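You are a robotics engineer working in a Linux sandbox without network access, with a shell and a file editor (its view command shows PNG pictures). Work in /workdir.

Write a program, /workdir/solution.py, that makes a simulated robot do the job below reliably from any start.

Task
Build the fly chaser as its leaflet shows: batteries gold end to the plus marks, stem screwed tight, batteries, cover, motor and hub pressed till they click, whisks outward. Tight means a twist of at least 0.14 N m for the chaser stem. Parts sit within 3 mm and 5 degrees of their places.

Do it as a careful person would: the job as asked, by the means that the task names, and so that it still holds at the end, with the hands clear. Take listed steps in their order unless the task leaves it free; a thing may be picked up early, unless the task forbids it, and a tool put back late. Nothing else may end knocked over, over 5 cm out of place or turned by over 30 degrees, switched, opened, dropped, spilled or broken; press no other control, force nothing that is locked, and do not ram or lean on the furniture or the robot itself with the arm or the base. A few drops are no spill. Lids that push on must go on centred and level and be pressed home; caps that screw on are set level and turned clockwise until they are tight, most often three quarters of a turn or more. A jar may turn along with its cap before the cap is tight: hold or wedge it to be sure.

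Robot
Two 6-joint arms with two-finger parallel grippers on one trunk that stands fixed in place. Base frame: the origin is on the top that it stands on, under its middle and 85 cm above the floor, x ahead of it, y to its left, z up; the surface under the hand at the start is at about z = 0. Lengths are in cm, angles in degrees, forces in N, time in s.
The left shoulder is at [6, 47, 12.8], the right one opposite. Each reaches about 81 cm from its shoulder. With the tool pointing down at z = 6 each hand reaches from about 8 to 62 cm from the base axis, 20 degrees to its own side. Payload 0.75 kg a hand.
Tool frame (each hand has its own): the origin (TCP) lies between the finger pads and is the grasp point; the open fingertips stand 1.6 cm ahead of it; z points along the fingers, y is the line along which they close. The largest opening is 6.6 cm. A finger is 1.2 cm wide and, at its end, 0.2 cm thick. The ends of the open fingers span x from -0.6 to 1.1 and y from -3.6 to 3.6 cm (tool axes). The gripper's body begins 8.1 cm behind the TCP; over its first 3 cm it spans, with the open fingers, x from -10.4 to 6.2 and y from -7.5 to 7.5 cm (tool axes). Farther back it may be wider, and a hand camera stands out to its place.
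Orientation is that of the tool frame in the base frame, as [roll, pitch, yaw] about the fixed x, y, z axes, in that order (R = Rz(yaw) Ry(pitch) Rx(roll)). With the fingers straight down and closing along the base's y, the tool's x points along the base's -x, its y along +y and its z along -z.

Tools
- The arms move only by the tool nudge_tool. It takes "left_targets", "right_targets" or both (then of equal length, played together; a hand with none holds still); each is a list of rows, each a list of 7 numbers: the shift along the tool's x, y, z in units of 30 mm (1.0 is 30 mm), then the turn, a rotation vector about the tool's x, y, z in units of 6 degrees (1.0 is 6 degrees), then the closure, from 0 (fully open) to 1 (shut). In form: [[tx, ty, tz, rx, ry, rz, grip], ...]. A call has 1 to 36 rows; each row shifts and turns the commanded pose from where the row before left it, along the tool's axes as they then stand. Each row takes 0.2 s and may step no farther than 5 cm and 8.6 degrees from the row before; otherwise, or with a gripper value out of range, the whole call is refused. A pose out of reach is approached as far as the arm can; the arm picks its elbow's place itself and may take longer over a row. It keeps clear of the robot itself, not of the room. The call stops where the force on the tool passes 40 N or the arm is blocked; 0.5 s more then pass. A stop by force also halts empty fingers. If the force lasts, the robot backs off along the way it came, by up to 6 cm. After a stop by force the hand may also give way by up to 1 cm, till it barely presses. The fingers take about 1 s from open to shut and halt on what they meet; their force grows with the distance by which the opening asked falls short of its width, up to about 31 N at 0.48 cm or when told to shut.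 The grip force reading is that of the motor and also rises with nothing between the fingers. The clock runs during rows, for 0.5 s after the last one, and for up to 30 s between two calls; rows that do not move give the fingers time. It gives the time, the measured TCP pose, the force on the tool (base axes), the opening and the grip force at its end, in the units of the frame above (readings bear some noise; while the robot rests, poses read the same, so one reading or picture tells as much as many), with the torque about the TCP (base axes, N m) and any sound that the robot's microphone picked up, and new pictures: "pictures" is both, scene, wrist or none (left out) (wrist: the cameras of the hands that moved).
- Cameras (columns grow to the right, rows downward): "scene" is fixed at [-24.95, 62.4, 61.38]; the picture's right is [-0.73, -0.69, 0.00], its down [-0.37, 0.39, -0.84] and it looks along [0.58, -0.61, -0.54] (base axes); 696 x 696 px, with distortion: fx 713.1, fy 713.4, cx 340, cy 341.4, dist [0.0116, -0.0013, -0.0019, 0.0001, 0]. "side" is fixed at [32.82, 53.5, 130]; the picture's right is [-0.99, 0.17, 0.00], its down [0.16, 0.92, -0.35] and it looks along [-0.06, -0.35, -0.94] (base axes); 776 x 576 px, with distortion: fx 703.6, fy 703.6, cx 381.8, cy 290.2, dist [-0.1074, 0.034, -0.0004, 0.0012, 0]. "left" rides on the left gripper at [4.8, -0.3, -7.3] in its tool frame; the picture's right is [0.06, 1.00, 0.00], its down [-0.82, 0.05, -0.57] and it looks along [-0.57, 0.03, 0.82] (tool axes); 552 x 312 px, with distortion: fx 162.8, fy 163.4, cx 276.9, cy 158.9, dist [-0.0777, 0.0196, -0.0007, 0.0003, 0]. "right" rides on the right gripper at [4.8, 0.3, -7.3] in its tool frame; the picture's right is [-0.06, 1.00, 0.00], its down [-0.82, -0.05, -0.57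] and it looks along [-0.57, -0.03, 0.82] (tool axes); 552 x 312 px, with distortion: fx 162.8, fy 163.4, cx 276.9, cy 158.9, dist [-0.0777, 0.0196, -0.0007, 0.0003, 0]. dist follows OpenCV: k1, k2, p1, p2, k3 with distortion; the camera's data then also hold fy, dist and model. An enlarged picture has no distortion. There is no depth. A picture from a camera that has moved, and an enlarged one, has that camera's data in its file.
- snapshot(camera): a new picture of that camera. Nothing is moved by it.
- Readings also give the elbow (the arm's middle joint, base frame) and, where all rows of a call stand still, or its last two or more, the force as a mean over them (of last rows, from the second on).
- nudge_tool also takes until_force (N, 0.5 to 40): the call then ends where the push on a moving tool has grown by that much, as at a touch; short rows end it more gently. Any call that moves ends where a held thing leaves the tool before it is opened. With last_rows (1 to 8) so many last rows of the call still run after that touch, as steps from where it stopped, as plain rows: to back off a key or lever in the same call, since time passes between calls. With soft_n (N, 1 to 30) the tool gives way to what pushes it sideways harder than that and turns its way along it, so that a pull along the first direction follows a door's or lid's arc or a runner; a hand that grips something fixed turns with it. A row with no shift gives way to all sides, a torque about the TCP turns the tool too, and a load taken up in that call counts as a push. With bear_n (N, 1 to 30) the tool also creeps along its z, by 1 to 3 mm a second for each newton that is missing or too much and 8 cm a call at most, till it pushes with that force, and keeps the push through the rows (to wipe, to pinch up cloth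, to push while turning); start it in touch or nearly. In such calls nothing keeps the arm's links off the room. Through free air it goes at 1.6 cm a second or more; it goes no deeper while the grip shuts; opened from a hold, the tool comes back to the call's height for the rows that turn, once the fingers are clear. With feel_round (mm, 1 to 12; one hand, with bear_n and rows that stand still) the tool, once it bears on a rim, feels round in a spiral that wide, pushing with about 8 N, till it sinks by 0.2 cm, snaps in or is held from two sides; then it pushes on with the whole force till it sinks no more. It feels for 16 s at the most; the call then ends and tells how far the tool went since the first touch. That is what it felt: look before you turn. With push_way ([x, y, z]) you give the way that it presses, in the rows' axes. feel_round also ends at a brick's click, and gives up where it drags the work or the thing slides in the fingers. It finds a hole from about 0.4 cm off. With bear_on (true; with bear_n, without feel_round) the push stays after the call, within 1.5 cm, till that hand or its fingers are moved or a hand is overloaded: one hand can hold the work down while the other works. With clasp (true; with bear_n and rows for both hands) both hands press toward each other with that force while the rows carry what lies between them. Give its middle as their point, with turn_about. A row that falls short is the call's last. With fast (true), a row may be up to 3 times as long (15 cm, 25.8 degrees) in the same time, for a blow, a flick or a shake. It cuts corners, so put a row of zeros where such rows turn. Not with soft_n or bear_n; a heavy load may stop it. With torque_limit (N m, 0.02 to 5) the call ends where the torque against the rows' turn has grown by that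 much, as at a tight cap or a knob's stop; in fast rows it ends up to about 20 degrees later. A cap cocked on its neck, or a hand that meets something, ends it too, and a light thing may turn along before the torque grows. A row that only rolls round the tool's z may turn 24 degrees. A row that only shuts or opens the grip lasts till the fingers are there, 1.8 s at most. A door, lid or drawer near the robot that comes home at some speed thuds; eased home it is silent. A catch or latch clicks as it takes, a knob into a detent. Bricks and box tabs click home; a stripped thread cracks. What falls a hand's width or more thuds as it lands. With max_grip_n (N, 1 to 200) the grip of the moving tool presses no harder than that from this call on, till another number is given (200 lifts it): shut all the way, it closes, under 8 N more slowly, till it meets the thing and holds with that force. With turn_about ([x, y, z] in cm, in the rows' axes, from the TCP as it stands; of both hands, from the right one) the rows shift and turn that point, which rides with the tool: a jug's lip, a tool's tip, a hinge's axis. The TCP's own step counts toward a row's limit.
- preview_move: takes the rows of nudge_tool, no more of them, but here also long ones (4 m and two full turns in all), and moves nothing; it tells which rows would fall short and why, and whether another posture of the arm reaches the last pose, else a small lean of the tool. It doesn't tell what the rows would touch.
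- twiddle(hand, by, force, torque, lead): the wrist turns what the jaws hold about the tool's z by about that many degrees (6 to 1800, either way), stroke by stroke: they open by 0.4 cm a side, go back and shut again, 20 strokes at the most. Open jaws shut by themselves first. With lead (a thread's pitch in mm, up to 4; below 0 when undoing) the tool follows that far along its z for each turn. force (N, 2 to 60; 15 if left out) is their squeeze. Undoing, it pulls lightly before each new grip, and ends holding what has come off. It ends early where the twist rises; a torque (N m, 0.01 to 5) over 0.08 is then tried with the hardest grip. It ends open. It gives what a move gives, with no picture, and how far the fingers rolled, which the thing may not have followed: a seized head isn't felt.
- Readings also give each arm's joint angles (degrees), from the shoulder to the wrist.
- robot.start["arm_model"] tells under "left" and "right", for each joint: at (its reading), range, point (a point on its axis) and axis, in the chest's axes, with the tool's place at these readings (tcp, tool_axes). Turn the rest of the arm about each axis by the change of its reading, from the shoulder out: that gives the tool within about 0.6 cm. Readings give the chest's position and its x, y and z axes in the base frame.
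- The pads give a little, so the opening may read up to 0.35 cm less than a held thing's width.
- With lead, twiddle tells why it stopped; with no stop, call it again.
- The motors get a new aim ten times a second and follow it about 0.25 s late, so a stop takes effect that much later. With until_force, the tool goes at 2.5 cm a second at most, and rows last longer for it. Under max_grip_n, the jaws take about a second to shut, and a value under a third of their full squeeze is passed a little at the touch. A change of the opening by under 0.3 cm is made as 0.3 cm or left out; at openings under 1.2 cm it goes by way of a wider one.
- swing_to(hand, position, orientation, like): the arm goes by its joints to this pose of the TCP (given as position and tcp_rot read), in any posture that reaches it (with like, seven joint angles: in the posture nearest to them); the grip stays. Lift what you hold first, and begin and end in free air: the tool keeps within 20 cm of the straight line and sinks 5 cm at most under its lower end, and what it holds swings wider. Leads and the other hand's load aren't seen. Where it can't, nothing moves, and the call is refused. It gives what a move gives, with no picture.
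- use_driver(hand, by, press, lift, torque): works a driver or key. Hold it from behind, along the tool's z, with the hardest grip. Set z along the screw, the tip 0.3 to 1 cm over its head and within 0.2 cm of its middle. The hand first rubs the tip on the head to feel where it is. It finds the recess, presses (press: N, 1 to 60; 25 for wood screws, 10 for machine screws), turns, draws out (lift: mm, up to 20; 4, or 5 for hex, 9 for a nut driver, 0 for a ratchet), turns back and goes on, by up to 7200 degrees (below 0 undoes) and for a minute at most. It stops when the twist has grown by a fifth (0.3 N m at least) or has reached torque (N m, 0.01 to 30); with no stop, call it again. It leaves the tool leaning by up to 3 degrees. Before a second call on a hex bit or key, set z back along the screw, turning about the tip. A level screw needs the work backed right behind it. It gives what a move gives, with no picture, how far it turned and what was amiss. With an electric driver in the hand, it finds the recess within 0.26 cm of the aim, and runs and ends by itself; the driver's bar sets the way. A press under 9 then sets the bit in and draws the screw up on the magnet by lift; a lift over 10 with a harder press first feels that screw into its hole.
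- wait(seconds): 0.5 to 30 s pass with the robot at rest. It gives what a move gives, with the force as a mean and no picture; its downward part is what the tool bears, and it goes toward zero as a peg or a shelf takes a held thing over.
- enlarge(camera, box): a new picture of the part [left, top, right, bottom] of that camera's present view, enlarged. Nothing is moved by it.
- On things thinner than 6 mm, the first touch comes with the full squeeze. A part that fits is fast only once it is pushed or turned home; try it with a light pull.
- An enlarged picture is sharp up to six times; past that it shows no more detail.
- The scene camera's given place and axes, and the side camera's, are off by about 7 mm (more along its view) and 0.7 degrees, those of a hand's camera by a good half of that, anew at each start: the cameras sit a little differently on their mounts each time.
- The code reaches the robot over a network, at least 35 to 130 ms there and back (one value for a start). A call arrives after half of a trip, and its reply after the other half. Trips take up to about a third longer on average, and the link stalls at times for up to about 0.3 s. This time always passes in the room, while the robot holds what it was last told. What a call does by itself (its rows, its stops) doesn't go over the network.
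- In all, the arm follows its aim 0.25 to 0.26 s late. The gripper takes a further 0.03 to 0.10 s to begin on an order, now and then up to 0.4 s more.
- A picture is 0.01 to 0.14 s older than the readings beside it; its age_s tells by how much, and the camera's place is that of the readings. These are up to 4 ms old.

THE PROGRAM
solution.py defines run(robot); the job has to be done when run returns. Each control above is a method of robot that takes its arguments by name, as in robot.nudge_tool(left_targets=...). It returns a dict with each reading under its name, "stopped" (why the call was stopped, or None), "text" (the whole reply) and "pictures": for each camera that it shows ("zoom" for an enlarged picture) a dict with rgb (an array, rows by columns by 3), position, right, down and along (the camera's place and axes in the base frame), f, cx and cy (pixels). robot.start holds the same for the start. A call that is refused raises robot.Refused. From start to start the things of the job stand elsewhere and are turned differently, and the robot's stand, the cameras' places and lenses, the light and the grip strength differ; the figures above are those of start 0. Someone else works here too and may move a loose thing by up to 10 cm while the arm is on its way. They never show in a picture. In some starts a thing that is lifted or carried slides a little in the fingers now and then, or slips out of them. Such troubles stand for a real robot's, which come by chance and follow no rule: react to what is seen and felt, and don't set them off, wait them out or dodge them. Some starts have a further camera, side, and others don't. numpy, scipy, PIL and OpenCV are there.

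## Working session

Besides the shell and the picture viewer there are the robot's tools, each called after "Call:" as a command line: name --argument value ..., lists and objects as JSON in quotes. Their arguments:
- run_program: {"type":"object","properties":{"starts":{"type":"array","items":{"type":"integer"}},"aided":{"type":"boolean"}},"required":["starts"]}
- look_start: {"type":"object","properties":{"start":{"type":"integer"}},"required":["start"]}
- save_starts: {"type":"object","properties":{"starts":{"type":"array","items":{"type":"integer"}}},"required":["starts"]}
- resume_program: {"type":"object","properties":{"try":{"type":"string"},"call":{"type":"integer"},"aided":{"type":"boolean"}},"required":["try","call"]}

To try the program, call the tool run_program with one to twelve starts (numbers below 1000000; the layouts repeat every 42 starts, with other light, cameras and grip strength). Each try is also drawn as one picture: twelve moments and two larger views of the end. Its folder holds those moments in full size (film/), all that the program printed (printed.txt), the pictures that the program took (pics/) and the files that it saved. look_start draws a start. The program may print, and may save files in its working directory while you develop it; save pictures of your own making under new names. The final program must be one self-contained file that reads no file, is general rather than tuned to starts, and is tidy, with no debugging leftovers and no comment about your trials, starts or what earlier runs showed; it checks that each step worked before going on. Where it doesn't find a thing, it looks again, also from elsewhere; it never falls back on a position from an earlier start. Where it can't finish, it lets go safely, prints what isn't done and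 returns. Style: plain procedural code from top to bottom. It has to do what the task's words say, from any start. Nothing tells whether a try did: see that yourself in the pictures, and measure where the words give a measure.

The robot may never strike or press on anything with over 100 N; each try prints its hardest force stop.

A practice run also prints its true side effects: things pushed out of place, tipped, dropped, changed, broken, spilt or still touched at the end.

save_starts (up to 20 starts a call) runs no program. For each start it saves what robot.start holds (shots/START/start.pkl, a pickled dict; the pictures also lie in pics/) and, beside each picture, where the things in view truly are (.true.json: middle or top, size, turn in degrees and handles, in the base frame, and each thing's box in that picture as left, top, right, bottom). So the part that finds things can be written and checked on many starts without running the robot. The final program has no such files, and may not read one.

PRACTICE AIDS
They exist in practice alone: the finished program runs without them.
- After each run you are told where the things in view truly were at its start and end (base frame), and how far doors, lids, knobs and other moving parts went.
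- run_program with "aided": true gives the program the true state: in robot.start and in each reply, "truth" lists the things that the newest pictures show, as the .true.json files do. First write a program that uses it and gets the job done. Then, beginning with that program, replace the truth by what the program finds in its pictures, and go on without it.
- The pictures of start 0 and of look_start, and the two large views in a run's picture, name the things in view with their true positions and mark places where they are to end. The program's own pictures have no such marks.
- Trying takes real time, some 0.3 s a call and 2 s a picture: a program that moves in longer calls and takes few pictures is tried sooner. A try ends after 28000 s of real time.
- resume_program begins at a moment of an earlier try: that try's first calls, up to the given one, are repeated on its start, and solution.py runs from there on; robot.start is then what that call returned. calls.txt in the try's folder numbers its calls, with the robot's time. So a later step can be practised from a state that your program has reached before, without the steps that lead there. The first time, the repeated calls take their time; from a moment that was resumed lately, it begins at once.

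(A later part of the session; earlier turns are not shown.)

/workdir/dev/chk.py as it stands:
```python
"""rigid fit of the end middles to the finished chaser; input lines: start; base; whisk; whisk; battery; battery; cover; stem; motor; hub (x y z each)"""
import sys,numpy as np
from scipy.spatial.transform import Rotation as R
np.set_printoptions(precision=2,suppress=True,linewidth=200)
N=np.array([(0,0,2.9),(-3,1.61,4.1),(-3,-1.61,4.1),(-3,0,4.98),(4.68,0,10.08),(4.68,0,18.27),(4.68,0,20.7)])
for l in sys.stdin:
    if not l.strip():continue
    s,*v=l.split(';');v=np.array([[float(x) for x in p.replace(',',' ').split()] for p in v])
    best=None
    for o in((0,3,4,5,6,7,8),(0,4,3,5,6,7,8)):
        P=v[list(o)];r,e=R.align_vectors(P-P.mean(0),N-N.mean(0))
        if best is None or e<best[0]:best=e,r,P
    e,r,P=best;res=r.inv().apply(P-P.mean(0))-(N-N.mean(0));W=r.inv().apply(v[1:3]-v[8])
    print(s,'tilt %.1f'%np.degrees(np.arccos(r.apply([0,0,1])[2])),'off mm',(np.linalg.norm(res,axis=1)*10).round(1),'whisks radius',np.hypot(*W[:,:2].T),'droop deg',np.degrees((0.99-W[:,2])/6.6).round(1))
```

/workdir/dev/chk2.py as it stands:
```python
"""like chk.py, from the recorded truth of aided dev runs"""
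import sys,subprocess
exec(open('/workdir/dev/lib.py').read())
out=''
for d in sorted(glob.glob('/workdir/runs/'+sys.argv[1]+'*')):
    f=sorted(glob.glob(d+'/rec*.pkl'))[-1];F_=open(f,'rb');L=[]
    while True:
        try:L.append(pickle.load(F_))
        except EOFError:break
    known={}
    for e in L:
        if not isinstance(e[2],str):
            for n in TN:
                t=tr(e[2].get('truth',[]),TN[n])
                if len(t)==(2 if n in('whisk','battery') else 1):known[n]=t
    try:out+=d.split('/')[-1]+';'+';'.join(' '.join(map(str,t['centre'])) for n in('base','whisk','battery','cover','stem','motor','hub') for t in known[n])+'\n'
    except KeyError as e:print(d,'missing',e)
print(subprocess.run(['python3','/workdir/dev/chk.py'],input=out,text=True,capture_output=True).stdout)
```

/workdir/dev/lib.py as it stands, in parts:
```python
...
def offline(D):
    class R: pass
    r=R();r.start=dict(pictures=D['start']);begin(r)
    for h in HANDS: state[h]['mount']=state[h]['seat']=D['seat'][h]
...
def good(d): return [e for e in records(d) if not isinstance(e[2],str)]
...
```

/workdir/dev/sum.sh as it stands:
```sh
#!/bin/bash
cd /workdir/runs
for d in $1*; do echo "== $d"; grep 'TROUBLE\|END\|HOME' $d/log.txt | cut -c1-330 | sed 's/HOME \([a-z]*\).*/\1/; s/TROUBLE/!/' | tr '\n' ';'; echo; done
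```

Call:
run_program --starts '[12602,12605,12616,12625,12633,12638,12603,12609,12619]' --aided true

```text
start 12602: the program ran to its end; ended at 1279 s after 1177 calls; force stops 0; side effects: none; picture: runs/095_start12602/film.png
truly, at the start (base frame, cm): fly chaser base middle [25.8, 20.7, 2.9], turned -24.0 degrees; pink fly whisk middle [31.5, 37.4, 2.4], turned -89.0 degrees; pink fly whisk middle [38.0, 37.5, 2.4], turned -89.0 degrees; chaser battery middle [22.7, 46.2, 1.5], turned 43.0 degrees; chaser battery middle [22.0, 39.7, 1.5], turned -120.0 degrees; battery cover middle [26.2, 0.4, 2.8], turned -89.0 degrees; chaser stem middle [37.7, 1.2, 7.5], turned 91.0 degrees; motor head middle [43.6, 10.3, 2.4], turned -117.0 degrees; red rotor hub middle [29.4, -7.0, 1.6], turned 36.0 degrees; small parts board middle [31.9, 16.1, 1.6], turned -89.0 degrees; order card middle [28.0, -22.0, 0.0], turned -90.0 degrees; fly chaser leaflet middle [58.0, 5.5, 13.3], turned -90.0 degrees; market dial scale pan middle [56.8, 38.8, 20.3], slid to 0.0 (shut 0.0, open 1.6); market dial scale middle [56.4, 38.9, 8.5], turned -100.0 degrees; cookie can lid middle [26.5, 53.5, 0.2], turned 90.0 degrees; label printer print button middle [51.0, 54.5, 7.8], slid to -0.0 (shut 0.0, open 0.2)
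truly, at the end (base frame, cm): fly chaser base middle [25.9, 21.0, 2.9], turned -22.0 degrees; pink fly whisk middle [35.5, 12.4, 21.4], turned -52.0 degrees; pink fly whisk middle [24.8, 26.1, 21.4], turned 128.0 degrees; chaser battery middle [22.6, 20.6, 4.1], turned -22.0 degrees; chaser battery middle [23.7, 23.6, 4.1], turned -22.0 degrees; battery cover middle [23.1, 22.1, 5.0], turned -22.0 degrees; chaser stem middle [30.2, 19.3, 10.1], turned 132.0 degrees; motor head middle [30.2, 19.3, 18.3], turned -143.0 degrees; red rotor hub middle [30.2, 19.3, 20.7], turned 128.0 degrees; wafer rolls bag middle [32.0, -38.9, 1.3]; cookie can lid middle [26.5, 53.5, 0.2], turned 90.0 degrees; order card middle [28.0, -22.0, 0.0], turned -90.0 degrees; market dial scale pan middle [56.8, 38.8, 20.3], slid to 0.0 (shut 0.0, open 1.6); impulse bag sealer press arm middle [55.0, -31.4, 13.2], turned to -24.0 degrees (shut -24.0, open 0.0); small parts board middle [31.9, 16.1, 1.6], turned -89.0 degrees; empty cookie can middle [27.0, 64.0, 5.0], turned 90.0 degrees
truly, parts that move: market dial scale pan slides from 0 (shut) to 16 (open) mm: 0 at the start, 0 to 0 on the way, 0 at the end; label printer print button slides from 0 (shut) to 2 (open) mm: -0 at the start, -0 to -0 on the way, -0 at the end; impulse bag sealer press arm turns from -24 (shut) to 0 (open) degrees: -24 at the start, -24 to -24 on the way, -24 at the end; impulse bag sealer film dial turns from 0 (shut) to 90 (open) degrees: 0 at the start, 0 to 0 on the way, 0 at the end; label printer roll cover turns from 0 (shut) to 100 (open) degrees: -0 at the start, -0 to -0 on the way, -0 at the end
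battery: the fingers missed the battery
battery: the fingers missed the battery
battery: the fingers missed the battery

start 12605: the program ran to its end; ended at 1004 s after 970 calls; force stops 0; side effects: none; picture: runs/095_start12605/film.png
truly, at the start (base frame, cm): fly chaser base middle [30.4, 18.5, 2.9], turned -132.0 degrees; pink fly whisk middle [32.2, 37.3, 2.4], turned -90.0 degrees; pink fly whisk middle [38.7, 37.3, 2.4], turned -90.0 degrees; chaser battery middle [48.2, 46.4, 0.7], turned -73.0 degrees; chaser battery middle [21.5, 34.2, 1.5], turned -157.0 degrees; battery cover middle [25.6, -2.7, 2.8], turned 2.0 degrees; chaser stem middle [37.7, 1.0, 7.5], turned 90.0 degrees; motor head middle [38.8, -5.0, 2.4], turned 166.0 degrees; red rotor hub middle [23.2, -13.7, 1.6], turned 149.0 degrees; impulse bag sealer film dial middle [49.9, -49.5, 5.6], turned to 0.0 degrees (shut 0.0, open 90.0); wafer rolls bag middle [31.9, -38.9, 1.3]; impulse bag sealer press arm middle [55.0, -31.4, 13.2], turned to -24.0 degrees (shut -24.0, open 0.0); impulse bag sealer middle [50.0, -35.0, 4.3], turned -90.0 degrees; ribbon reel middle [47.0, -65.0, 1.1], turned 90.0 degrees; market dial scale pan middle [59.0, 37.0, 20.3], slid to 0.0 (shut 0.0, open 1.6); label printer print button middle [51.0, 54.5, 7.8], slid to -0.0 (shut 0.0, open 0.2)
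truly, at the end (base frame, cm): fly chaser base middle [30.2, 18.5, 2.9], turned -133.0 degrees; pink fly whisk middle [19.6, 10.7, 21.4], turned -149.0 degrees; pink fly whisk middle [34.5, 19.6, 21.4], turned 31.0 degrees; chaser battery middle [33.4, 19.7, 4.2], turned -131.0 degrees; chaser battery middle [31.1, 21.8, 4.1], turned -132.0 degrees; battery cover middle [32.2, 20.7, 5.0], turned 47.0 degrees; chaser stem middle [27.1, 15.1, 10.1], turned 97.0 degrees; motor head middle [27.1, 15.1, 18.3], turned -78.0 degrees; red rotor hub middle [27.1, 15.1, 20.7], turned -149.0 degrees; wafer rolls bag middle [31.9, -38.9, 1.3]; cookie can lid middle [26.5, 53.5, 0.2], turned 90.0 degrees; order card middle [28.0, -22.0, 0.0], turned -90.0 degrees; impulse bag sealer press arm middle [55.0, -31.4, 13.2], turned to -24.0 degrees (shut -24.0, open 0.0); market dial scale pan middle [59.0, 37.0, 20.3], slid to 0.0 (shut 0.0, open 1.6); empty cookie can middle [27.0, 64.0, 5.0], turned 90.0 degrees; small parts board middle [32.1, 16.0, 1.6], turned -90.0 degrees
truly, parts that move: impulse bag sealer film dial turns from 0 (shut) to 90 (open) degrees: 0 at the start, 0 to 0 on the way, 0 at the end; impulse bag sealer press arm turns from -24 (shut) to 0 (open) degrees: -24 at the start, -24 to -24 on the way, -24 at the end; market dial scale pan slides from 0 (shut) to 16 (open) mm: 0 at the start, 0 to 0 on the way, 0 at the end; label printer print button slides from 0 (shut) to 2 (open) mm: -0 at the start, -0 to -0 on the way, -0 at the end; label printer roll cover turns from 0 (shut) to 100 (open) degrees: -0 at the start, -0 to -0 on the way, -0 at the end

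start 12616: the program ran to its end; ended at 1090 s after 1037 calls; force stops 0; side effects: none; picture: runs/095_start12616/film.png
truly, at the start (base frame, cm): fly chaser base middle [35.7, 0.1, 2.9], turned -98.0 degrees; pink fly whisk middle [28.5, 20.4, 1.2], turned -82.0 degrees; pink fly whisk middle [20.5, 27.4, 0.8], turned 111.0 degrees; chaser battery middle [13.8, 20.0, 0.7], turned 53.0 degrees; chaser battery middle [44.8, 28.5, 0.7], turned 92.0 degrees; battery cover middle [22.6, -19.3, 2.8], turned 176.0 degrees; chaser stem middle [37.7, -14.0, 7.5], turned 90.0 degrees; motor head middle [42.2, -27.7, 2.4], turned 94.0 degrees; red rotor hub middle [30.8, -27.5, 1.6], turned 91.0 degrees; small parts board middle [32.2, 1.0, 1.6], turned -90.0 degrees; market dial scale pan middle [57.9, 25.0, 20.3], slid to 0.0 (shut 0.0, open 1.6); fly chaser leaflet middle [58.0, -7.3, 13.3], turned -87.0 degrees; market dial scale middle [57.6, 25.0, 8.5], turned -96.0 degrees; cookie can lid middle [26.5, 38.5, 0.2], turned 90.0 degrees; order card middle [28.0, -37.0, 0.0], turned -90.0 degrees; label printer print button middle [51.0, 39.5, 7.8], slid to -0.0 (shut 0.0, open 0.2)
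truly, at the end (base frame, cm): fly chaser base middle [35.6, 0.0, 2.9], turned -100.0 degrees; pink fly whisk middle [35.3, -13.2, 21.4], turned -86.0 degrees; pink fly whisk middle [34.2, 4.1, 21.5], turned 94.0 degrees; chaser battery middle [34.5, 3.3, 4.1], turned -99.0 degrees; battery cover middle [36.1, 3.0, 5.0], turned 81.0 degrees; chaser stem middle [34.8, -4.5, 10.1], turned -59.0 degrees; motor head middle [34.8, -4.5, 18.3], turned -90.0 degrees; red rotor hub middle [34.8, -4.6, 20.7], turned -86.0 degrees; empty cookie can middle [27.0, 49.0, 5.0], turned 90.0 degrees; cookie can lid middle [26.5, 38.5, 0.2], turned 90.0 degrees; order card middle [28.0, -37.0, 0.0], turned -90.0 degrees; cookie can lid middle [27.0, 60.0, 10.2], turned 90.0 degrees; wafer rolls bag middle [32.0, -53.9, 1.3]; cashew cookie middle [27.0, 60.0, 4.3], turned 90.0 degrees; full cookie can middle [27.0, 60.0, 5.0], turned 90.0 degrees; cashew cookie middle [27.0, 60.0, 3.4], turned 90.0 degrees
truly, parts that move: market dial scale pan slides from 0 (shut) to 16 (open) mm: 0 at the start, 0 to 0 on the way, 0 at the end; label printer print button slides from 0 (shut) to 2 (open) mm: -0 at the start, -0 to -0 on the way, -0 at the end; label printer roll cover turns from 0 (shut) to 100 (open) degrees: -0 at the start, -0 to -0 on the way, -0 at the end; impulse bag sealer press arm turns from -24 (shut) to 0 (open) degrees: -24 at the start, -24 to -24 on the way, -24 at the end; impulse bag sealer film dial turns from 0 (shut) to 90 (open) degrees: 0 at the start, 0 to 0 on the way, 0 at the end

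start 12625: the program ran to its end; ended at 1056 s after 948 calls; force stops 0; side effects: none; picture: runs/095_start12625/film.png
truly, at the start (base frame, cm): fly chaser base middle [29.1, 9.9, 2.9], turned -139.0 degrees; pink fly whisk middle [32.2, 27.3, 2.4], turned -90.0 degrees; pink fly whisk middle [38.7, 27.3, 2.4], turned -90.0 degrees; chaser battery middle [27.3, 29.0, 1.5], turned 104.0 degrees; chaser battery middle [19.7, 26.8, 0.7], turned 94.0 degrees; battery cover middle [35.3, -16.1, 2.8], turned -168.0 degrees; chaser stem middle [37.7, -9.0, 7.5], turned 90.0 degrees; motor head middle [44.9, -24.5, 2.3], turned -71.0 degrees; red rotor hub middle [26.5, -15.2, 1.6], turned 124.0 degrees; small parts board middle [32.2, 6.0, 1.6], turned -90.0 degrees; market dial scale pan middle [57.5, 27.5, 20.3], slid to 0.0 (shut 0.0, open 1.6); fly chaser leaflet middle [58.0, -4.5, 13.3], turned -90.0 degrees; market dial scale middle [57.2, 27.5, 8.5], turned -91.0 degrees; cookie can lid middle [26.5, 43.5, 0.2], turned 90.0 degrees; label printer print button middle [51.0, 44.5, 7.8], slid to -0.0 (shut 0.0, open 0.2); empty cookie can middle [27.0, 54.0, 5.0], turned 90.0 degrees
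truly, at the end (base frame, cm): fly chaser base middle [28.9, 10.0, 2.9], turned -141.0 degrees; pink fly whisk middle [21.7, -0.8, 21.4], turned -115.0 degrees; pink fly whisk middle [29.0, 15.0, 21.4], turned 65.0 degrees; chaser battery middle [30.2, 13.1, 4.1], turned -140.0 degrees; chaser battery middle [32.3, 10.6, 4.1], turned -139.0 degrees; battery cover middle [31.3, 11.9, 5.0], turned -140.0 degrees; chaser stem middle [25.4, 7.1, 10.1], turned -168.0 degrees; motor head middle [25.4, 7.1, 18.3], turned 143.0 degrees; red rotor hub middle [25.4, 7.1, 20.7], turned -115.0 degrees; cookie can lid middle [26.5, 43.5, 0.2], turned 90.0 degrees; order card middle [28.0, -32.0, 0.0], turned -90.0 degrees; empty cookie can middle [27.0, 54.0, 5.0], turned 90.0 degrees; wafer rolls bag middle [31.9, -48.9, 1.3]; cookie can lid middle [27.0, 65.0, 10.2], turned 90.0 degrees; impulse bag sealer press arm middle [55.0, -41.4, 13.2], turned to -24.0 degrees (shut -24.0, open 0.0); label printer print button middle [51.0, 44.5, 7.8], slid to -0.0 (shut 0.0, open 0.2)
truly, parts that move: market dial scale pan slides from 0 (shut) to 16 (open) mm: 0 at the start, 0 to 0 on the way, 0 at the end; label printer print button slides from 0 (shut) to 2 (open) mm: -0 at the start, -0 to -0 on the way, -0 at the end; impulse bag sealer press arm turns from -24 (shut) to 0 (open) degrees: -24 at the start, -24 to -24 on the way, -24 at the end; impulse bag sealer film dial turns from 0 (shut) to 90 (open) degrees: 0 at the start, 0 to 0 on the way, 0 at the end; label printer roll cover turns from 0 (shut) to 100 (open) degrees: -0 at the start, -0 to -0 on the way, -0 at the end
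stem: the stem is not where it should be

start 12633: the program ran to its end; ended at 1133 s after 997 calls; force stops 0; side effects: none; picture: runs/095_start12633/film.png
truly, at the start (base frame, cm): fly chaser base middle [33.8, 11.5, 2.9], turned -171.0 degrees; pink fly whisk middle [32.4, 27.6, 2.4], turned -89.0 degrees; pink fly whisk middle [19.9, 26.3, 0.8], turned -99.0 degrees; chaser battery middle [50.8, 20.2, 0.7], turned -101.0 degrees; chaser battery middle [28.1, 33.3, 1.5], turned -93.0 degrees; battery cover middle [31.9, -9.2, 2.8], turned -95.0 degrees; chaser stem middle [38.5, -8.7, 7.5], turned 91.0 degrees; motor head middle [39.7, -21.6, 2.4], turned -142.0 degrees; red rotor hub middle [30.0, -19.2, 1.6], turned -115.0 degrees; label printer print button middle [51.0, 44.5, 7.8], slid to -0.0 (shut 0.0, open 0.2); label printer roll cover middle [58.3, 47.0, 10.4], turned to -0.0 degrees (shut 0.0, open 100.0); market dial scale pan middle [59.9, 29.9, 20.3], slid to 0.0 (shut 0.0, open 1.6); label printer middle [53.2, 47.0, 5.1], turned -90.0 degrees; small parts board middle [32.8, 6.2, 1.6], turned -89.0 degrees; market dial scale middle [59.5, 29.8, 8.5], turned -86.0 degrees; can seamer lifting lever middle [47.8, 67.0, 12.4], turned to 0.0 degrees (shut 0.0, open 50.0)
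truly, at the end (base frame, cm): fly chaser base middle [33.6, 11.6, 2.9], turned -172.0 degrees; pink fly whisk middle [28.0, 2.3, 21.4], turned -97.0 degrees; pink fly whisk middle [30.0, 19.6, 21.5], turned 83.0 degrees; chaser battery middle [36.4, 13.7, 4.1], turned -171.0 degrees; chaser battery middle [36.8, 10.5, 4.1], turned -171.0 degrees; battery cover middle [36.6, 12.1, 5.0], turned 9.0 degrees; chaser stem middle [29.1, 11.0, 10.1], turned 171.0 degrees; motor head middle [29.0, 11.0, 18.3], turned -132.0 degrees; red rotor hub middle [29.0, 10.9, 20.7], turned 83.0 degrees; cookie can lid middle [26.5, 43.5, 0.2], turned 90.0 degrees; order card middle [28.0, -32.0, 0.0], turned -90.0 degrees; empty cookie can middle [27.0, 54.0, 5.0], turned 90.0 degrees; wafer rolls bag middle [32.0, -48.9, 1.3]; cookie can lid middle [27.0, 65.0, 10.2], turned 90.0 degrees; impulse bag sealer press arm middle [55.0, -41.4, 13.2], turned to -24.0 degrees (shut -24.0, open 0.0); label printer print button middle [51.0, 44.5, 7.8], slid to -0.0 (shut 0.0, open 0.2)
truly, parts that move: label printer print button slides from 0 (shut) to 2 (open) mm: -0 at the start, -0 to -0 on the way, -0 at the end; label printer roll cover turns from 0 (shut) to 100 (open) degrees: -0 at the start, -0 to -0 on the way, -0 at the end; market dial scale pan slides from 0 (shut) to 16 (open) mm: 0 at the start, 0 to 0 on the way, 0 at the end; can seamer lifting lever turns from 0 (shut) to 50 (open) degrees: 0 at the start, 0 to 0 on the way, 0 at the end; impulse bag sealer press arm turns from -24 (shut) to 0 (open) degrees: -24 at the start, -24 to -24 on the way, -24 at the end; impulse bag sealer film dial turns from 0 (shut) to 90 (open) degrees: 0 at the start, 0 to 0 on the way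, 0 at the end

start 12638: the program ran to its end; ended at 1124 s after 1062 calls; force stops 0; side effects: none; picture: runs/095_start12638/film.png
truly, at the start (base frame, cm): fly chaser base middle [20.6, 6.8, 2.8], turned 134.0 degrees; pink fly whisk middle [32.7, 29.0, 1.5], turned -105.0 degrees; pink fly whisk middle [41.2, 24.3, 2.3], turned -95.0 degrees; chaser battery middle [21.1, 29.0, 1.5], turned -69.0 degrees; chaser battery middle [50.2, 16.9, 0.7], turned 122.0 degrees; battery cover middle [29.0, -15.3, 2.8], turned -91.0 degrees; chaser stem middle [37.7, -14.0, 7.5], turned 90.0 degrees; motor head middle [42.8, -6.0, 2.5], turned 40.0 degrees; red rotor hub middle [26.2, -27.8, 1.6], turned -21.0 degrees; small parts board middle [32.2, 1.0, 1.6], turned -90.0 degrees; fly chaser leaflet middle [58.4, -9.3, 13.3], turned -89.0 degrees; market dial scale pan middle [61.1, 25.2, 20.3], slid to 0.0 (shut 0.0, open 1.6); order card middle [28.0, -37.0, 0.0], turned -90.0 degrees; market dial scale middle [60.7, 25.2, 8.5], turned -94.0 degrees; cookie can lid middle [26.5, 38.5, 0.2], turned 90.0 degrees; label printer print button middle [51.0, 39.5, 7.8], slid to -0.0 (shut 0.0, open 0.2)
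truly, at the end (base frame, cm): fly chaser base middle [20.1, 7.0, 2.8], turned 133.0 degrees; pink fly whisk middle [13.1, 2.2, 20.8], turned -106.0 degrees; pink fly whisk middle [17.9, 18.9, 21.0], turned 74.0 degrees; chaser battery middle [23.2, 5.9, 4.2], turned 133.0 degrees; chaser battery middle [20.9, 3.7, 4.1], turned 134.0 degrees; battery cover middle [22.0, 4.8, 5.0], turned -47.0 degrees; chaser stem middle [16.4, 10.5, 9.6], turned 35.0 degrees; motor head middle [15.7, 10.5, 17.7], turned -104.0 degrees; red rotor hub middle [15.5, 10.6, 20.2], turned -106.0 degrees; empty cookie can middle [27.0, 49.0, 5.0], turned 90.0 degrees; cookie can lid middle [27.0, 60.0, 10.2], turned 90.0 degrees; cookie can lid middle [26.5, 38.5, 0.2], turned 90.0 degrees; order card middle [28.0, -37.0, 0.0], turned -90.0 degrees; cashew cookie middle [27.0, 60.0, 4.3], turned 90.0 degrees; wafer rolls bag middle [32.0, -53.9, 1.3]; full cookie can middle [27.0, 60.0, 5.0], turned 90.0 degrees
truly, parts that move: market dial scale pan slides from 0 (shut) to 16 (open) mm: 0 at the start, 0 to 0 on the way, 0 at the end; label printer print button slides from 0 (shut) to 2 (open) mm: -0 at the start, -0 to -0 on the way, -0 at the end; label printer roll cover turns from 0 (shut) to 100 (open) degrees: -0 at the start, -0 to -0 on the way, -0 at the end; impulse bag sealer press arm turns from -24 (shut) to 0 (open) degrees: -24 at the start, -24 to -24 on the way, -24 at the end; impulse bag sealer film dial turns from 0 (shut) to 90 (open) degrees: 0 at the start, 0 to 0 on the way, 0 at the end

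start 12603: the program ran to its end; ended at 1265 s after 1121 calls; force stops 0; side effects: none; picture: runs/095_start12603/film.png
truly, at the start (base frame, cm): fly chaser base middle [27.1, 12.9, 2.9], turned 12.0 degrees; pink fly whisk middle [32.2, 27.4, 2.4], turned -90.0 degrees; pink fly whisk middle [40.5, 18.4, 1.2], turned -99.0 degrees; chaser battery middle [27.8, 25.9, 1.5], turned 95.0 degrees; chaser battery middle [21.9, 37.6, 1.4], turned -78.0 degrees; battery cover middle [27.4, -9.4, 2.8], turned -113.0 degrees; chaser stem middle [37.7, -9.0, 7.5], turned 90.0 degrees; motor head middle [42.0, -4.1, 2.4], turned -111.0 degrees; red rotor hub middle [34.4, -24.0, 1.6], turned 27.0 degrees; small parts board middle [32.2, 6.0, 1.6], turned -90.0 degrees; market dial scale pan middle [56.8, 29.0, 20.3], slid to 0.0 (shut 0.0, open 1.6); fly chaser leaflet middle [56.8, -4.6, 13.3], turned -90.0 degrees; market dial scale middle [56.5, 29.1, 8.5], turned -102.0 degrees; label printer print button middle [51.0, 44.5, 7.8], slid to -0.0 (shut 0.0, open 0.2); cookie can lid middle [26.5, 43.5, 0.2], turned 90.0 degrees; order card middle [28.0, -32.0, 0.0], turned -90.0 degrees
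truly, at the end (base frame, cm): fly chaser base middle [27.1, 13.2, 2.9], turned 14.0 degrees; pink fly whisk middle [37.7, 8.2, 21.4], turned -45.0 degrees; pink fly whisk middle [25.4, 20.5, 21.4], turned 135.0 degrees; chaser battery middle [24.6, 10.9, 4.1], turned 14.0 degrees; chaser battery middle [23.8, 14.0, 4.1], turned 14.0 degrees; battery cover middle [24.2, 12.5, 5.0], turned 13.0 degrees; chaser stem middle [31.6, 14.2, 10.1], turned 89.0 degrees; motor head middle [31.6, 14.3, 18.3], turned -115.0 degrees; red rotor hub middle [31.6, 14.3, 20.7], turned 135.0 degrees; cookie can lid middle [26.5, 43.5, 0.2], turned 90.0 degrees; order card middle [28.0, -32.0, 0.0], turned -90.0 degrees; empty cookie can middle [27.0, 54.0, 5.0], turned 90.0 degrees; wafer rolls bag middle [32.0, -48.9, 1.3]; cookie can lid middle [27.0, 65.0, 10.2], turned 90.0 degrees; market dial scale pan middle [56.8, 29.0, 20.3], slid to 0.0 (shut 0.0, open 1.6); label printer print button middle [51.0, 44.5, 7.8], slid to -0.0 (shut 0.0, open 0.2)
truly, parts that move: market dial scale pan slides from 0 (shut) to 16 (open) mm: 0 at the start, 0 to 0 on the way, 0 at the end; label printer print button slides from 0 (shut) to 2 (open) mm: -0 at the start, -0 to -0 on the way, -0 at the end; impulse bag sealer press arm turns from -24 (shut) to 0 (open) degrees: -24 at the start, -24 to -24 on the way, -24 at the end; label printer roll cover turns from 0 (shut) to 100 (open) degrees: -0 at the start, -0 to -0 on the way, -0 at the end
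motor: the motor slipped out of the fingers

start 12609: the program ran to its end; ended at 1093 s after 993 calls; force stops 0; side effects: none; picture: runs/095_start12609/film.png
truly, at the start (base frame, cm): fly chaser base middle [22.2, 8.1, 2.9], turned -61.0 degrees; pink fly whisk middle [32.7, 27.2, 2.4], turned -90.0 degrees; pink fly whisk middle [44.3, 27.9, 1.8], turned -118.0 degrees; chaser battery middle [19.8, 37.8, 0.7], turned 71.0 degrees; chaser battery middle [36.9, 31.3, 1.5], turned 104.0 degrees; battery cover middle [23.6, -9.1, 2.8], turned 150.0 degrees; chaser stem middle [38.5, -9.1, 7.5], turned 90.0 degrees; motor head middle [40.5, -18.9, 2.4], turned -180.0 degrees; red rotor hub middle [34.5, -20.4, 1.6], turned -19.0 degrees; market dial scale pan middle [57.1, 27.2, 20.3], slid to 0.0 (shut 0.0, open 1.6); small parts board middle [32.9, 5.9, 1.6], turned -90.0 degrees; fly chaser leaflet middle [57.3, -4.4, 13.3], turned -89.0 degrees; market dial scale middle [56.7, 27.1, 8.5], turned -89.0 degrees; label printer print button middle [51.0, 44.5, 7.8], slid to -0.0 (shut 0.0, open 0.2); cookie can lid middle [26.5, 43.5, 0.2], turned 90.0 degrees; order card middle [28.0, -32.0, 0.0], turned -90.0 degrees
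truly, at the end (base frame, cm): fly chaser base middle [22.0, 8.3, 2.9], turned -62.0 degrees; pink fly whisk middle [21.7, -4.1, 21.4], turned -106.0 degrees; pink fly whisk middle [26.5, 12.6, 21.4], turned 74.0 degrees; chaser battery middle [22.0, 11.6, 4.2], turned -62.0 degrees; chaser battery middle [19.2, 10.2, 4.1], turned -63.0 degrees; battery cover middle [20.6, 11.0, 5.0], turned -62.0 degrees; chaser stem middle [24.1, 4.2, 10.1], turned 31.0 degrees; motor head middle [24.1, 4.2, 18.3], turned -64.0 degrees; red rotor hub middle [24.1, 4.2, 20.7], turned 74.0 degrees; cookie can lid middle [26.5, 43.5, 0.2], turned 90.0 degrees; order card middle [28.0, -32.0, 0.0], turned -90.0 degrees; empty cookie can middle [27.0, 54.0, 5.0], turned 90.0 degrees; wafer rolls bag middle [31.9, -48.9, 1.3]; cookie can lid middle [27.0, 65.0, 10.2], turned 90.0 degrees; label printer print button middle [51.0, 44.5, 7.8], slid to -0.0 (shut 0.0, open 0.2); impulse bag sealer press arm middle [55.0, -41.4, 13.2], turned to -24.0 degrees (shut -24.0, open 0.0)
truly, parts that move: market dial scale pan slides from 0 (shut) to 16 (open) mm: 0 at the start, 0 to 0 on the way, 0 at the end; label printer print button slides from 0 (shut) to 2 (open) mm: -0 at the start, -0 to -0 on the way, -0 at the end; impulse bag sealer press arm turns from -24 (shut) to 0 (open) degrees: -24 at the start, -24 to -24 on the way, -24 at the end; impulse bag sealer film dial turns from 0 (shut) to 90 (open) degrees: 0 at the start, 0 to 0 on the way, 0 at the end; label printer roll cover turns from 0 (shut) to 100 (open) degrees: -0 at the start, -0 to -0 on the way, -0 at the end

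start 12619: the program ran to its end; ended at 1117 s after 1018 calls; force stops 0; side effects: none; picture: runs/095_start12619/film.png
truly, at the start (base frame, cm): fly chaser base middle [22.4, 18.9, 2.8], turned -179.0 degrees; pink fly whisk middle [31.2, 41.2, 1.2], turned 99.0 degrees; pink fly whisk middle [34.9, 29.7, 2.4], turned 3.0 degrees; chaser battery middle [18.1, 45.2, 0.7], turned -122.0 degrees; chaser battery middle [21.0, 27.7, 1.5], turned 119.0 degrees; battery cover middle [26.1, -3.1, 2.8], turned -27.0 degrees; chaser stem middle [37.7, -4.0, 7.5], turned 90.0 degrees; motor head middle [40.1, 0.8, 2.4], turned -171.0 degrees; red rotor hub middle [24.8, -18.1, 1.6], turned 27.0 degrees; impulse bag sealer film dial middle [49.9, -54.5, 5.6], turned to 0.0 degrees (shut 0.0, open 90.0); impulse bag sealer press arm middle [55.0, -36.4, 13.2], turned to -24.0 degrees (shut -24.0, open 0.0); wafer rolls bag middle [31.9, -43.9, 1.3]; impulse bag sealer middle [50.0, -40.0, 4.3], turned -90.0 degrees; order card middle [28.0, -27.0, 0.0], turned -90.0 degrees; ribbon reel middle [47.0, -70.0, 1.1], turned 90.0 degrees; market dial scale pan middle [64.3, 33.2, 20.3], slid to -0.0 (shut 0.0, open 1.6)
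truly, at the end (base frame, cm): fly chaser base middle [22.1, 19.3, 2.8], turned 180.0 degrees; pink fly whisk middle [17.3, 28.0, 21.1], turned 88.0 degrees; pink fly whisk middle [16.6, 10.6, 21.1], turned -92.0 degrees; chaser battery middle [24.9, 17.7, 4.1], turned 179.0 degrees; chaser battery middle [25.1, 20.9, 4.1], turned 179.0 degrees; battery cover middle [25.0, 19.3, 4.9], turned 179.0 degrees; chaser stem middle [17.3, 19.3, 9.8], turned -81.0 degrees; motor head middle [17.0, 19.3, 18.0], turned 1.0 degrees; red rotor hub middle [17.0, 19.3, 20.4], turned -92.0 degrees; wafer rolls bag middle [31.9, -43.9, 1.3]; cookie can lid middle [26.5, 48.5, 0.2], turned 90.0 degrees; order card middle [28.0, -27.0, 0.0], turned -90.0 degrees; empty cookie can middle [27.0, 59.0, 5.0], turned 90.0 degrees; impulse bag sealer press arm middle [55.0, -36.4, 13.2], turned to -24.0 degrees (shut -24.0, open 0.0); label printer print button middle [51.0, 49.5, 7.8], slid to -0.0 (shut 0.0, open 0.2); cookie can lid middle [27.0, 70.0, 10.2], turned 90.0 degrees
truly, parts that move: impulse bag sealer film dial turns from 0 (shut) to 90 (open) degrees: 0 at the start, 0 to 0 on the way, 0 at the end; impulse bag sealer press arm turns from -24 (shut) to 0 (open) degrees: -24 at the start, -24 to -24 on the way, -24 at the end; market dial scale pan slides from 0 (shut) to 16 (open) mm: -0 at the start, -0 to -0 on the way, -0 at the end; label printer print button slides from 0 (shut) to 2 (open) mm: -0 at the start, -0 to -0 on the way, -0 at the end; label printer roll cover turns from 0 (shut) to 100 (open) degrees: -0 at the start, -0 to -0 on the way, -0 at the end
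```

```bash
cd /workdir; bash dev/sum.sh 095 | cut -c1-420; python3 dev/chk2.py 095; cat solution.py | head -3
```

```text
== 095_start12602
196 ! the fingers missed the battery;236 ! the fingers missed the battery;277 ! the fingers missed the battery;381 battery;502 battery;591 cover;761 stem;860 motor;1018 hub;1092 whisk;1173 whisk;1177 END base[25.9, 21.0, 2.9]/-22/0 cover[23.1, 22.1, 5.0]/-22/0 stem[30.2, 19.3, 10.1]/132/0 motor[30.2, 19.3, 18.3]/-143/0 hub[30.2, 19.3, 20.7]/128/0 whisk[35.5, 12.4, 21.4]/-52/3 whisk[24.8, 26.1, 21.4]/128/3;
== 095_start12603
179 battery;288 battery;379 cover;542 stem;572 ! the motor slipped out of the fingers;737 motor;897 hub;1033 whisk;1117 whisk;1121 END base[27.1, 13.2, 2.9]/14/0 cover[24.2, 12.5, 5.0]/13/0 stem[31.6, 14.2, 10.1]/89/0 motor[31.6, 14.3, 18.3]/-115/1 hub[31.6, 14.3, 20.7]/135/1 whisk[37.7, 8.2, 21.4]/-45/3 whisk[25.4, 20.5, 21.4]/135/3;
== 095_start12605
182 battery;261 battery;421 cover;591 stem;688 motor;805 hub;884 whisk;966 whisk;970 END base[30.2, 18.5, 2.9]/-133/0 cover[32.2, 20.7, 5.0]/47/0 stem[27.1, 15.1, 10.1]/97/0 motor[27.1, 15.1, 18.3]/-78/0 hub[27.1, 15.1, 20.7]/-149/0 whisk[19.6, 10.7, 21.4]/-149/3 whisk[34.5, 19.6, 21.4]/31/3;
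== 095_start12609
185 battery;266 battery;355 cover;567 stem;663 motor;782 hub;861 whisk;989 whisk;993 END base[22.0, 8.3, 2.9]/-62/0 cover[20.6, 11.0, 5.0]/-62/0 stem[24.1, 4.2, 10.1]/31/0 motor[24.1, 4.2, 18.3]/-64/0 hub[24.1, 4.2, 20.7]/74/0 whisk[21.7, -4.1, 21.4]/-106/3 whisk[26.5, 12.6, 21.4]/74/3;
== 095_start12616
187 battery;306 battery;392 cover;562 stem;727 motor;830 hub;906 whisk;1032 whisk;1037 END base[35.6, 0.0, 2.9]/-100/0 cover[36.1, 3.0, 5.0]/81/0 stem[34.8, -4.5, 10.1]/-59/0 motor[34.8, -4.5, 18.3]/-90/0 hub[34.8, -4.6, 20.7]/-86/0 whisk[35.3, -13.2, 21.4]/-86/3 whisk[34.2, 4.1, 21.5]/94/3;
== 095_start12619
175 battery;292 battery;428 cover;600 stem;689 motor;805 hub;876 whisk;1014 whisk;1018 END base[22.1, 19.3, 2.8]/180/2 cover[25.0, 19.3, 4.9]/179/2 stem[17.3, 19.3, 9.8]/-81/2 motor[17.0, 19.3, 18.0]/1/2 hub[17.0, 19.3, 20.4]/-92/2 whisk[17.3, 28.0, 21.1]/88/3 whisk[16.6, 10.6, 21.1]/-92/3;
== 095_start12625
183 battery;258 battery;354 cover;436 ! the stem is not where it should be;584 stem;681 motor;790 hub;867 whisk;943 whisk;948 END base[28.9, 10.0, 2.9]/-141/0 cover[31.3, 11.9, 5.0]/-140/0 stem[25.4, 7.1, 10.1]/-168/0 motor[25.4, 7.1, 18.3]/143/0 hub[25.4, 7.1, 20.7]/-115/0 whisk[21.7, -0.8, 21.4]/-115/3 whisk[29.0, 15.0, 21.4]/65/3;
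== 095_start12633
178 battery;258 battery;389 cover;557 stem;688 motor;799 hub;879 whisk;993 whisk;997 END base[33.6, 11.6, 2.9]/-172/0 cover[36.6, 12.1, 5.0]/9/0 stem[29.1, 11.0, 10.1]/171/0 motor[29.0, 11.0, 18.3]/-132/1 hub[29.0, 10.9, 20.7]/83/1 whisk[28.0, 2.3, 21.4]/-97/3 whisk[30.0, 19.6, 21.5]/83/3;
== 095_start12638
175 battery;256 battery;350 cover;518 stem;696 motor;837 hub;911 whisk;1058 whisk;1062 END base[20.1, 7.0, 2.8]/133/5 cover[22.0, 4.8, 5.0]/-47/5 stem[16.4, 10.5, 9.6]/35/5 motor[15.7, 10.5, 17.7]/-104/4 hub[15.5, 10.6, 20.2]/-106/4 whisk[13.1, 2.2, 20.8]/-106/6 whisk[17.9, 18.9, 21.0]/74/5;
095_start12602 tilt 0.3 off mm [0.2 0.  0.7 0.3 0.4 0.1 0.3] whisks radius [8.7  8.68] droop deg [2.7 2.3]
095_start12603 tilt 0.3 off mm [0.4 0.4 0.4 0.4 0.7 0.2 0.2] whisks radius [8.63 8.76] droop deg [2.9 2.2]
095_start12605 tilt 0.2 off mm [0.3 1.  0.6 0.6 0.4 0.1 0.4] whisks radius [8.7  8.66] droop deg [2.7 2.4]
095_start12609 tilt 0.2 off mm [0.3 1.4 0.3 0.4 0.5 0.2 0.4] whisks radius [8.64 8.73] droop deg [2.7 2.4]
095_start12616 tilt 0.1 off mm [0.5 0.7 0.3 0.3 0.6 0.5 0.6] whisks radius [8.62 8.72] droop deg [2.6 1.5]
095_start12619 tilt 1.4 off mm [0.4 1.5 0.6 0.4 0.9 0.3 0.7] whisks radius [8.71 8.71] droop deg [2.9 2.1]
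095_start12625 tilt 0.4 off mm [0.4 0.4 0.7 0.4 0.7 0.1 0.4] whisks radius [8.73 8.68] droop deg [3.  2.1]
095_start12633 tilt 0.1 off mm [0.7 0.4 0.3 0.2 0.9 0.5 0.6] whisks radius [8.66 8.76] droop deg [2.4 1.8]
095_start12638 tilt 4.7 off mm [0.6 0.6 0.4 0.1 0.4 0.9 0.2] whisks radius [8.73 8.65] droop deg [2.4 2.7]

exec(open('/workdir/dev/lib.py').read())
def run(robot): run_job(Rec(robot))
```

```bash
cd /workdir && awk '$1>=176 && $1<=345' runs/095_start12602/log.txt | grep -v "cmp\|held\|misfit" | cut -c1-240; echo; awk '$1>=545 && $1<=600' runs/095_start12603/log.txt | grep -v "misfit" | cut -c1-240
```

```text
184 hover 0.91 51 [-0.1  -0.04 -0.12  0.53 -1.12  0.47]
194 creep 181:-8,2/0 172:-2,-2/0 140:-1,0/-1 122:2,0/0 106:1,3/0 83:3,2/0 62:3,1/0 40:-2,-1/0 22:-2,0/0 [-0.02 -0.04  0.01]
195 shut 2.5 33.3
196 TROUBLE the fingers missed the battery
206 chaser 0.7 [-0.08 -0.03  0.07  0.33 -0.16  0.11]
207 carry right handover 27.15
207 meet 27.15 [ 0.2  -0.94  0.54] [ 0.    0.87 -0.5 ]
224 hover 0.91 56 [-0.1  -0.18 -0.18 -0.81 -1.1  -0.01]
234 creep 181:-3,-3/0 169:0,0/1 148:3,4/0 125:5,3/0 112:1,-2/0 84:-3,2/0 60:-3,-2/0 41:2,-8/0 25:2,-3/0 [-0.   -0.02 -0.07]
235 shut 2.54 32.9
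236 TROUBLE the fingers missed the battery
246 chaser 0.64 [ 0.03 -0.03 -0.07 -0.82  0.48  0.14]
247 carry right handover 20.01
247 meet 20.01 [ 0.2  -0.68  0.39] [ 0.    0.87 -0.5 ]
264 hover 0.85 64 [-0.14 -0.12 -0.09 -2.32  0.81  0.69]
275 creep 186:-6,0/0 165:-3,-4/0 129:3,-16/2 106:-1,-16/2 78:8,-17/3 64:0,-7/4 47:-5,-5/4 26:5,-3/4 8:4,10/6 0:0,7/6 [-0.01  0.1  -0.01]
276 shut 2.92 32.7
277 TROUBLE the fingers missed the battery
287 chaser 0.6 [ 0.02  0.05  0.12  0.52  0.01 -0.13]
287 lay [37.7  -8.91  1.72] [-0.38 -0.78 -0.5 ]
306 creep 134:6,-1/0 116:3,-4/0 120:-11,-19/1 114:-18,-27/2 74:6,-5/0 62:4,-2/2 47:2,-7/2 35:-7,-14/3 22:-8,-14/6 21:-9,-14/7 19:-10,-14/11 [-0.1  -0.14 -0.19]
317 lying 0.73
317 battery  m0.73 d[0.03 0.06 0.27] yaw -0 tilt 1/11
317   by board 0.66 [ 0.12 -0.04  0.38 -0.    0.01  0.01]
317 plan left direct 25.07 [0.2  0.   1.08] [-0.02 -0.02 -1.  ] 1.44 1.8 
322 hover 0.9 114 [ 0.03  0.1  -0.2   2.13 -2.28  0.24]
332 creep 177:0,-13/0 166:-2,-9/0 139:2,9/0 113:-2,8/0 100:-1,9/0 80:10,-9/-1 63:1,1/0 39:-10,5/0 19:2,3/1 [-0.04  0.05  0.04]
333 shut 1.29 33.6
336 carry left direct 3.02

551 lying 0.87
551 motor    m0.87 d[0.38 0.16 0.07] yaw 89 tilt 90/90
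551   by board 0.97 [-0.12 -0.    0.07  0.   -0.    0.  ]
551 plan right direct 6.87 [-0.06  0.58  2.5 ] [ 0.04  0.1  -0.99] 3.4 1.8 
556 hover 0.73 98 [-0.01  0.02  0.09  0.1   0.24  0.5 ]
567 creep 191:-7,-1/0 176:-11,-3/0 159:-13,-4/0 117:10,10/0 102:6,0/0 100:0,-4/0 78:-3,-4/0 58:-6,-8/0 29:0,3/0 12:1,3/0 [0.03 0.06 0.08]
568 shut 3.17 32.7
571 held 0.63 [ 0.    0.03 -0.18 -0.   -0.56  0.19]
571 carry right direct 4.46
572 swing_to {'stopped': 'stopped (right hand): the held thing left the tool; the commanded pose is now the measured'}
572 TROUBLE the motor slipped out of the fingers
583 chaser 0.65 [-0.08 -0.03 -0.04 -0.22 -0.12  0.03]
```

```bash
cd /workdir && awk '$1>=100 && $1<=225' runs/095_start12602/log.txt | grep -v "misfit\|creep" | cut -c1-200; cat > /tmp/v.py <<'EOF'
exec(open('/workdir/dev/lib.py').read())
L=good('/workdir/runs/095_start12602');ims=[]
for k in range(150,268):
    if L[k][0]=='enlarge' and (168<k<186 or 216<k<226 or 258<k<266):
        im=cv2.imdecode(L[k][2]['pictures']['zoom']['rgb'],-1)[...,::-1].copy();im=cv2.resize(im,(320,320));cv2.putText(im,f"{k} {L[k][1]['camera']}",(5,20),0,.7,(0,0,255),2);ims.append(im)
print(len(ims));ims=ims[:12];ims+=[ims[0]*0]*(-len(ims)%4)
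cv2.imwrite('/tmp/p.png',np.vstack([np.hstack(ims[i:i+4]) for i in range(0,len(ims),4)]))
EOF
python3 /tmp/v.py
```

```text
101 cal 37 [ 2.  1.  1.  2.  1.  2.  4.  2.  2.  5.  4.  2.  3.  2.  3.  3. 15.  2.  5. 10.  5.  3.  3.  6.  7.  5.  3.  4.  1.  5.  9.  6.  3.  1.  5.  2.  7.] [ 1.49  0.51 -0.92 -4.33  1.31  2.5 ] [
101 found whisk[31. 37.  3.]0.68 whisk[38. 38.  3.]0.78 battery[22. 40.  2.]0.77 battery[22. 46.  2.]0.82 motor[44. 10.  3.]0.68 hub[30. -7.  2.]0.71 cover[26.  1.  3.]0.66 stem[38.  1.  8.]0.57
108 lying 0.71
108 battery  m0.71 d[-0.08  0.24 -0.07] yaw 0 tilt 1/11
108   by board 0.6 [ 0.07  0.02 -0.22  0.    0.    0.02]
108   by battery 0.59 [ 0.2   0.18 -0.24 -0.69  0.78 -0.4 ]
108 plan left relay 44.2 [0.   0.97 1.  ] [-0.51  0.3  -0.81] 5.0 1.6 
113 hover 0.76 114 [ 0.05 -0.07  0.34 -0.01  0.02 -0.21]
127 shut 4.95 32.5
130 held 0.71 [ 0.05 -0.03  0.03  3.4   0.01 -2.27]
130 carry left two handovers 38.6
130 meet 38.6 [-0.2   0.68 -0.39] [ 0.   -0.87  0.5 ]
136 held 0.8 [ 0.02  0.   -0.05  0.28 -0.03  0.28]
143 held 0.74 [-0.28  0.15  0.36 -0.37 -0.    0.24]
149 hover 0.77 124 [-0.07 -0.08  0.21  0.19 -0.58  0.33]
160 shut 1.29 32.9
167 held 0.81 [ 0.07  0.01 -0.04  0.    0.99 -0.27]
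167 carry right handover 22.21
167 meet 22.21 [ 0.2  -0.94  0.54] [ 0.    0.87 -0.5 ]
170 held 0.74 [ 0.   -0.01 -0.02  0.   -0.19  0.22]
178 held 0.89 [-0.26 -0.05  0.35  0.01  0.77  0.49]
184 hover 0.91 51 [-0.1  -0.04 -0.12  0.53 -1.12  0.47]
195 shut 2.5 33.3
196 TROUBLE the fingers missed the battery
206 chaser 0.7 [-0.08 -0.03  0.07  0.33 -0.16  0.11]
207 held 0.73 [ 0.26  0.05 -0.34 -0.   -0.76 -0.22]
207 carry right handover 27.15
207 meet 27.15 [ 0.2  -0.94  0.54] [ 0.    0.87 -0.5 ]
211 held 0.78 [-0.02  0.04  0.03 -0.   -0.64 -0.44]
219 held 0.68 [-0.15 -0.19  0.43  0.01  0.28  1.82]
224 hover 0.91 56 [-0.1  -0.18 -0.18 -0.81 -1.1  -0.01]
8
```

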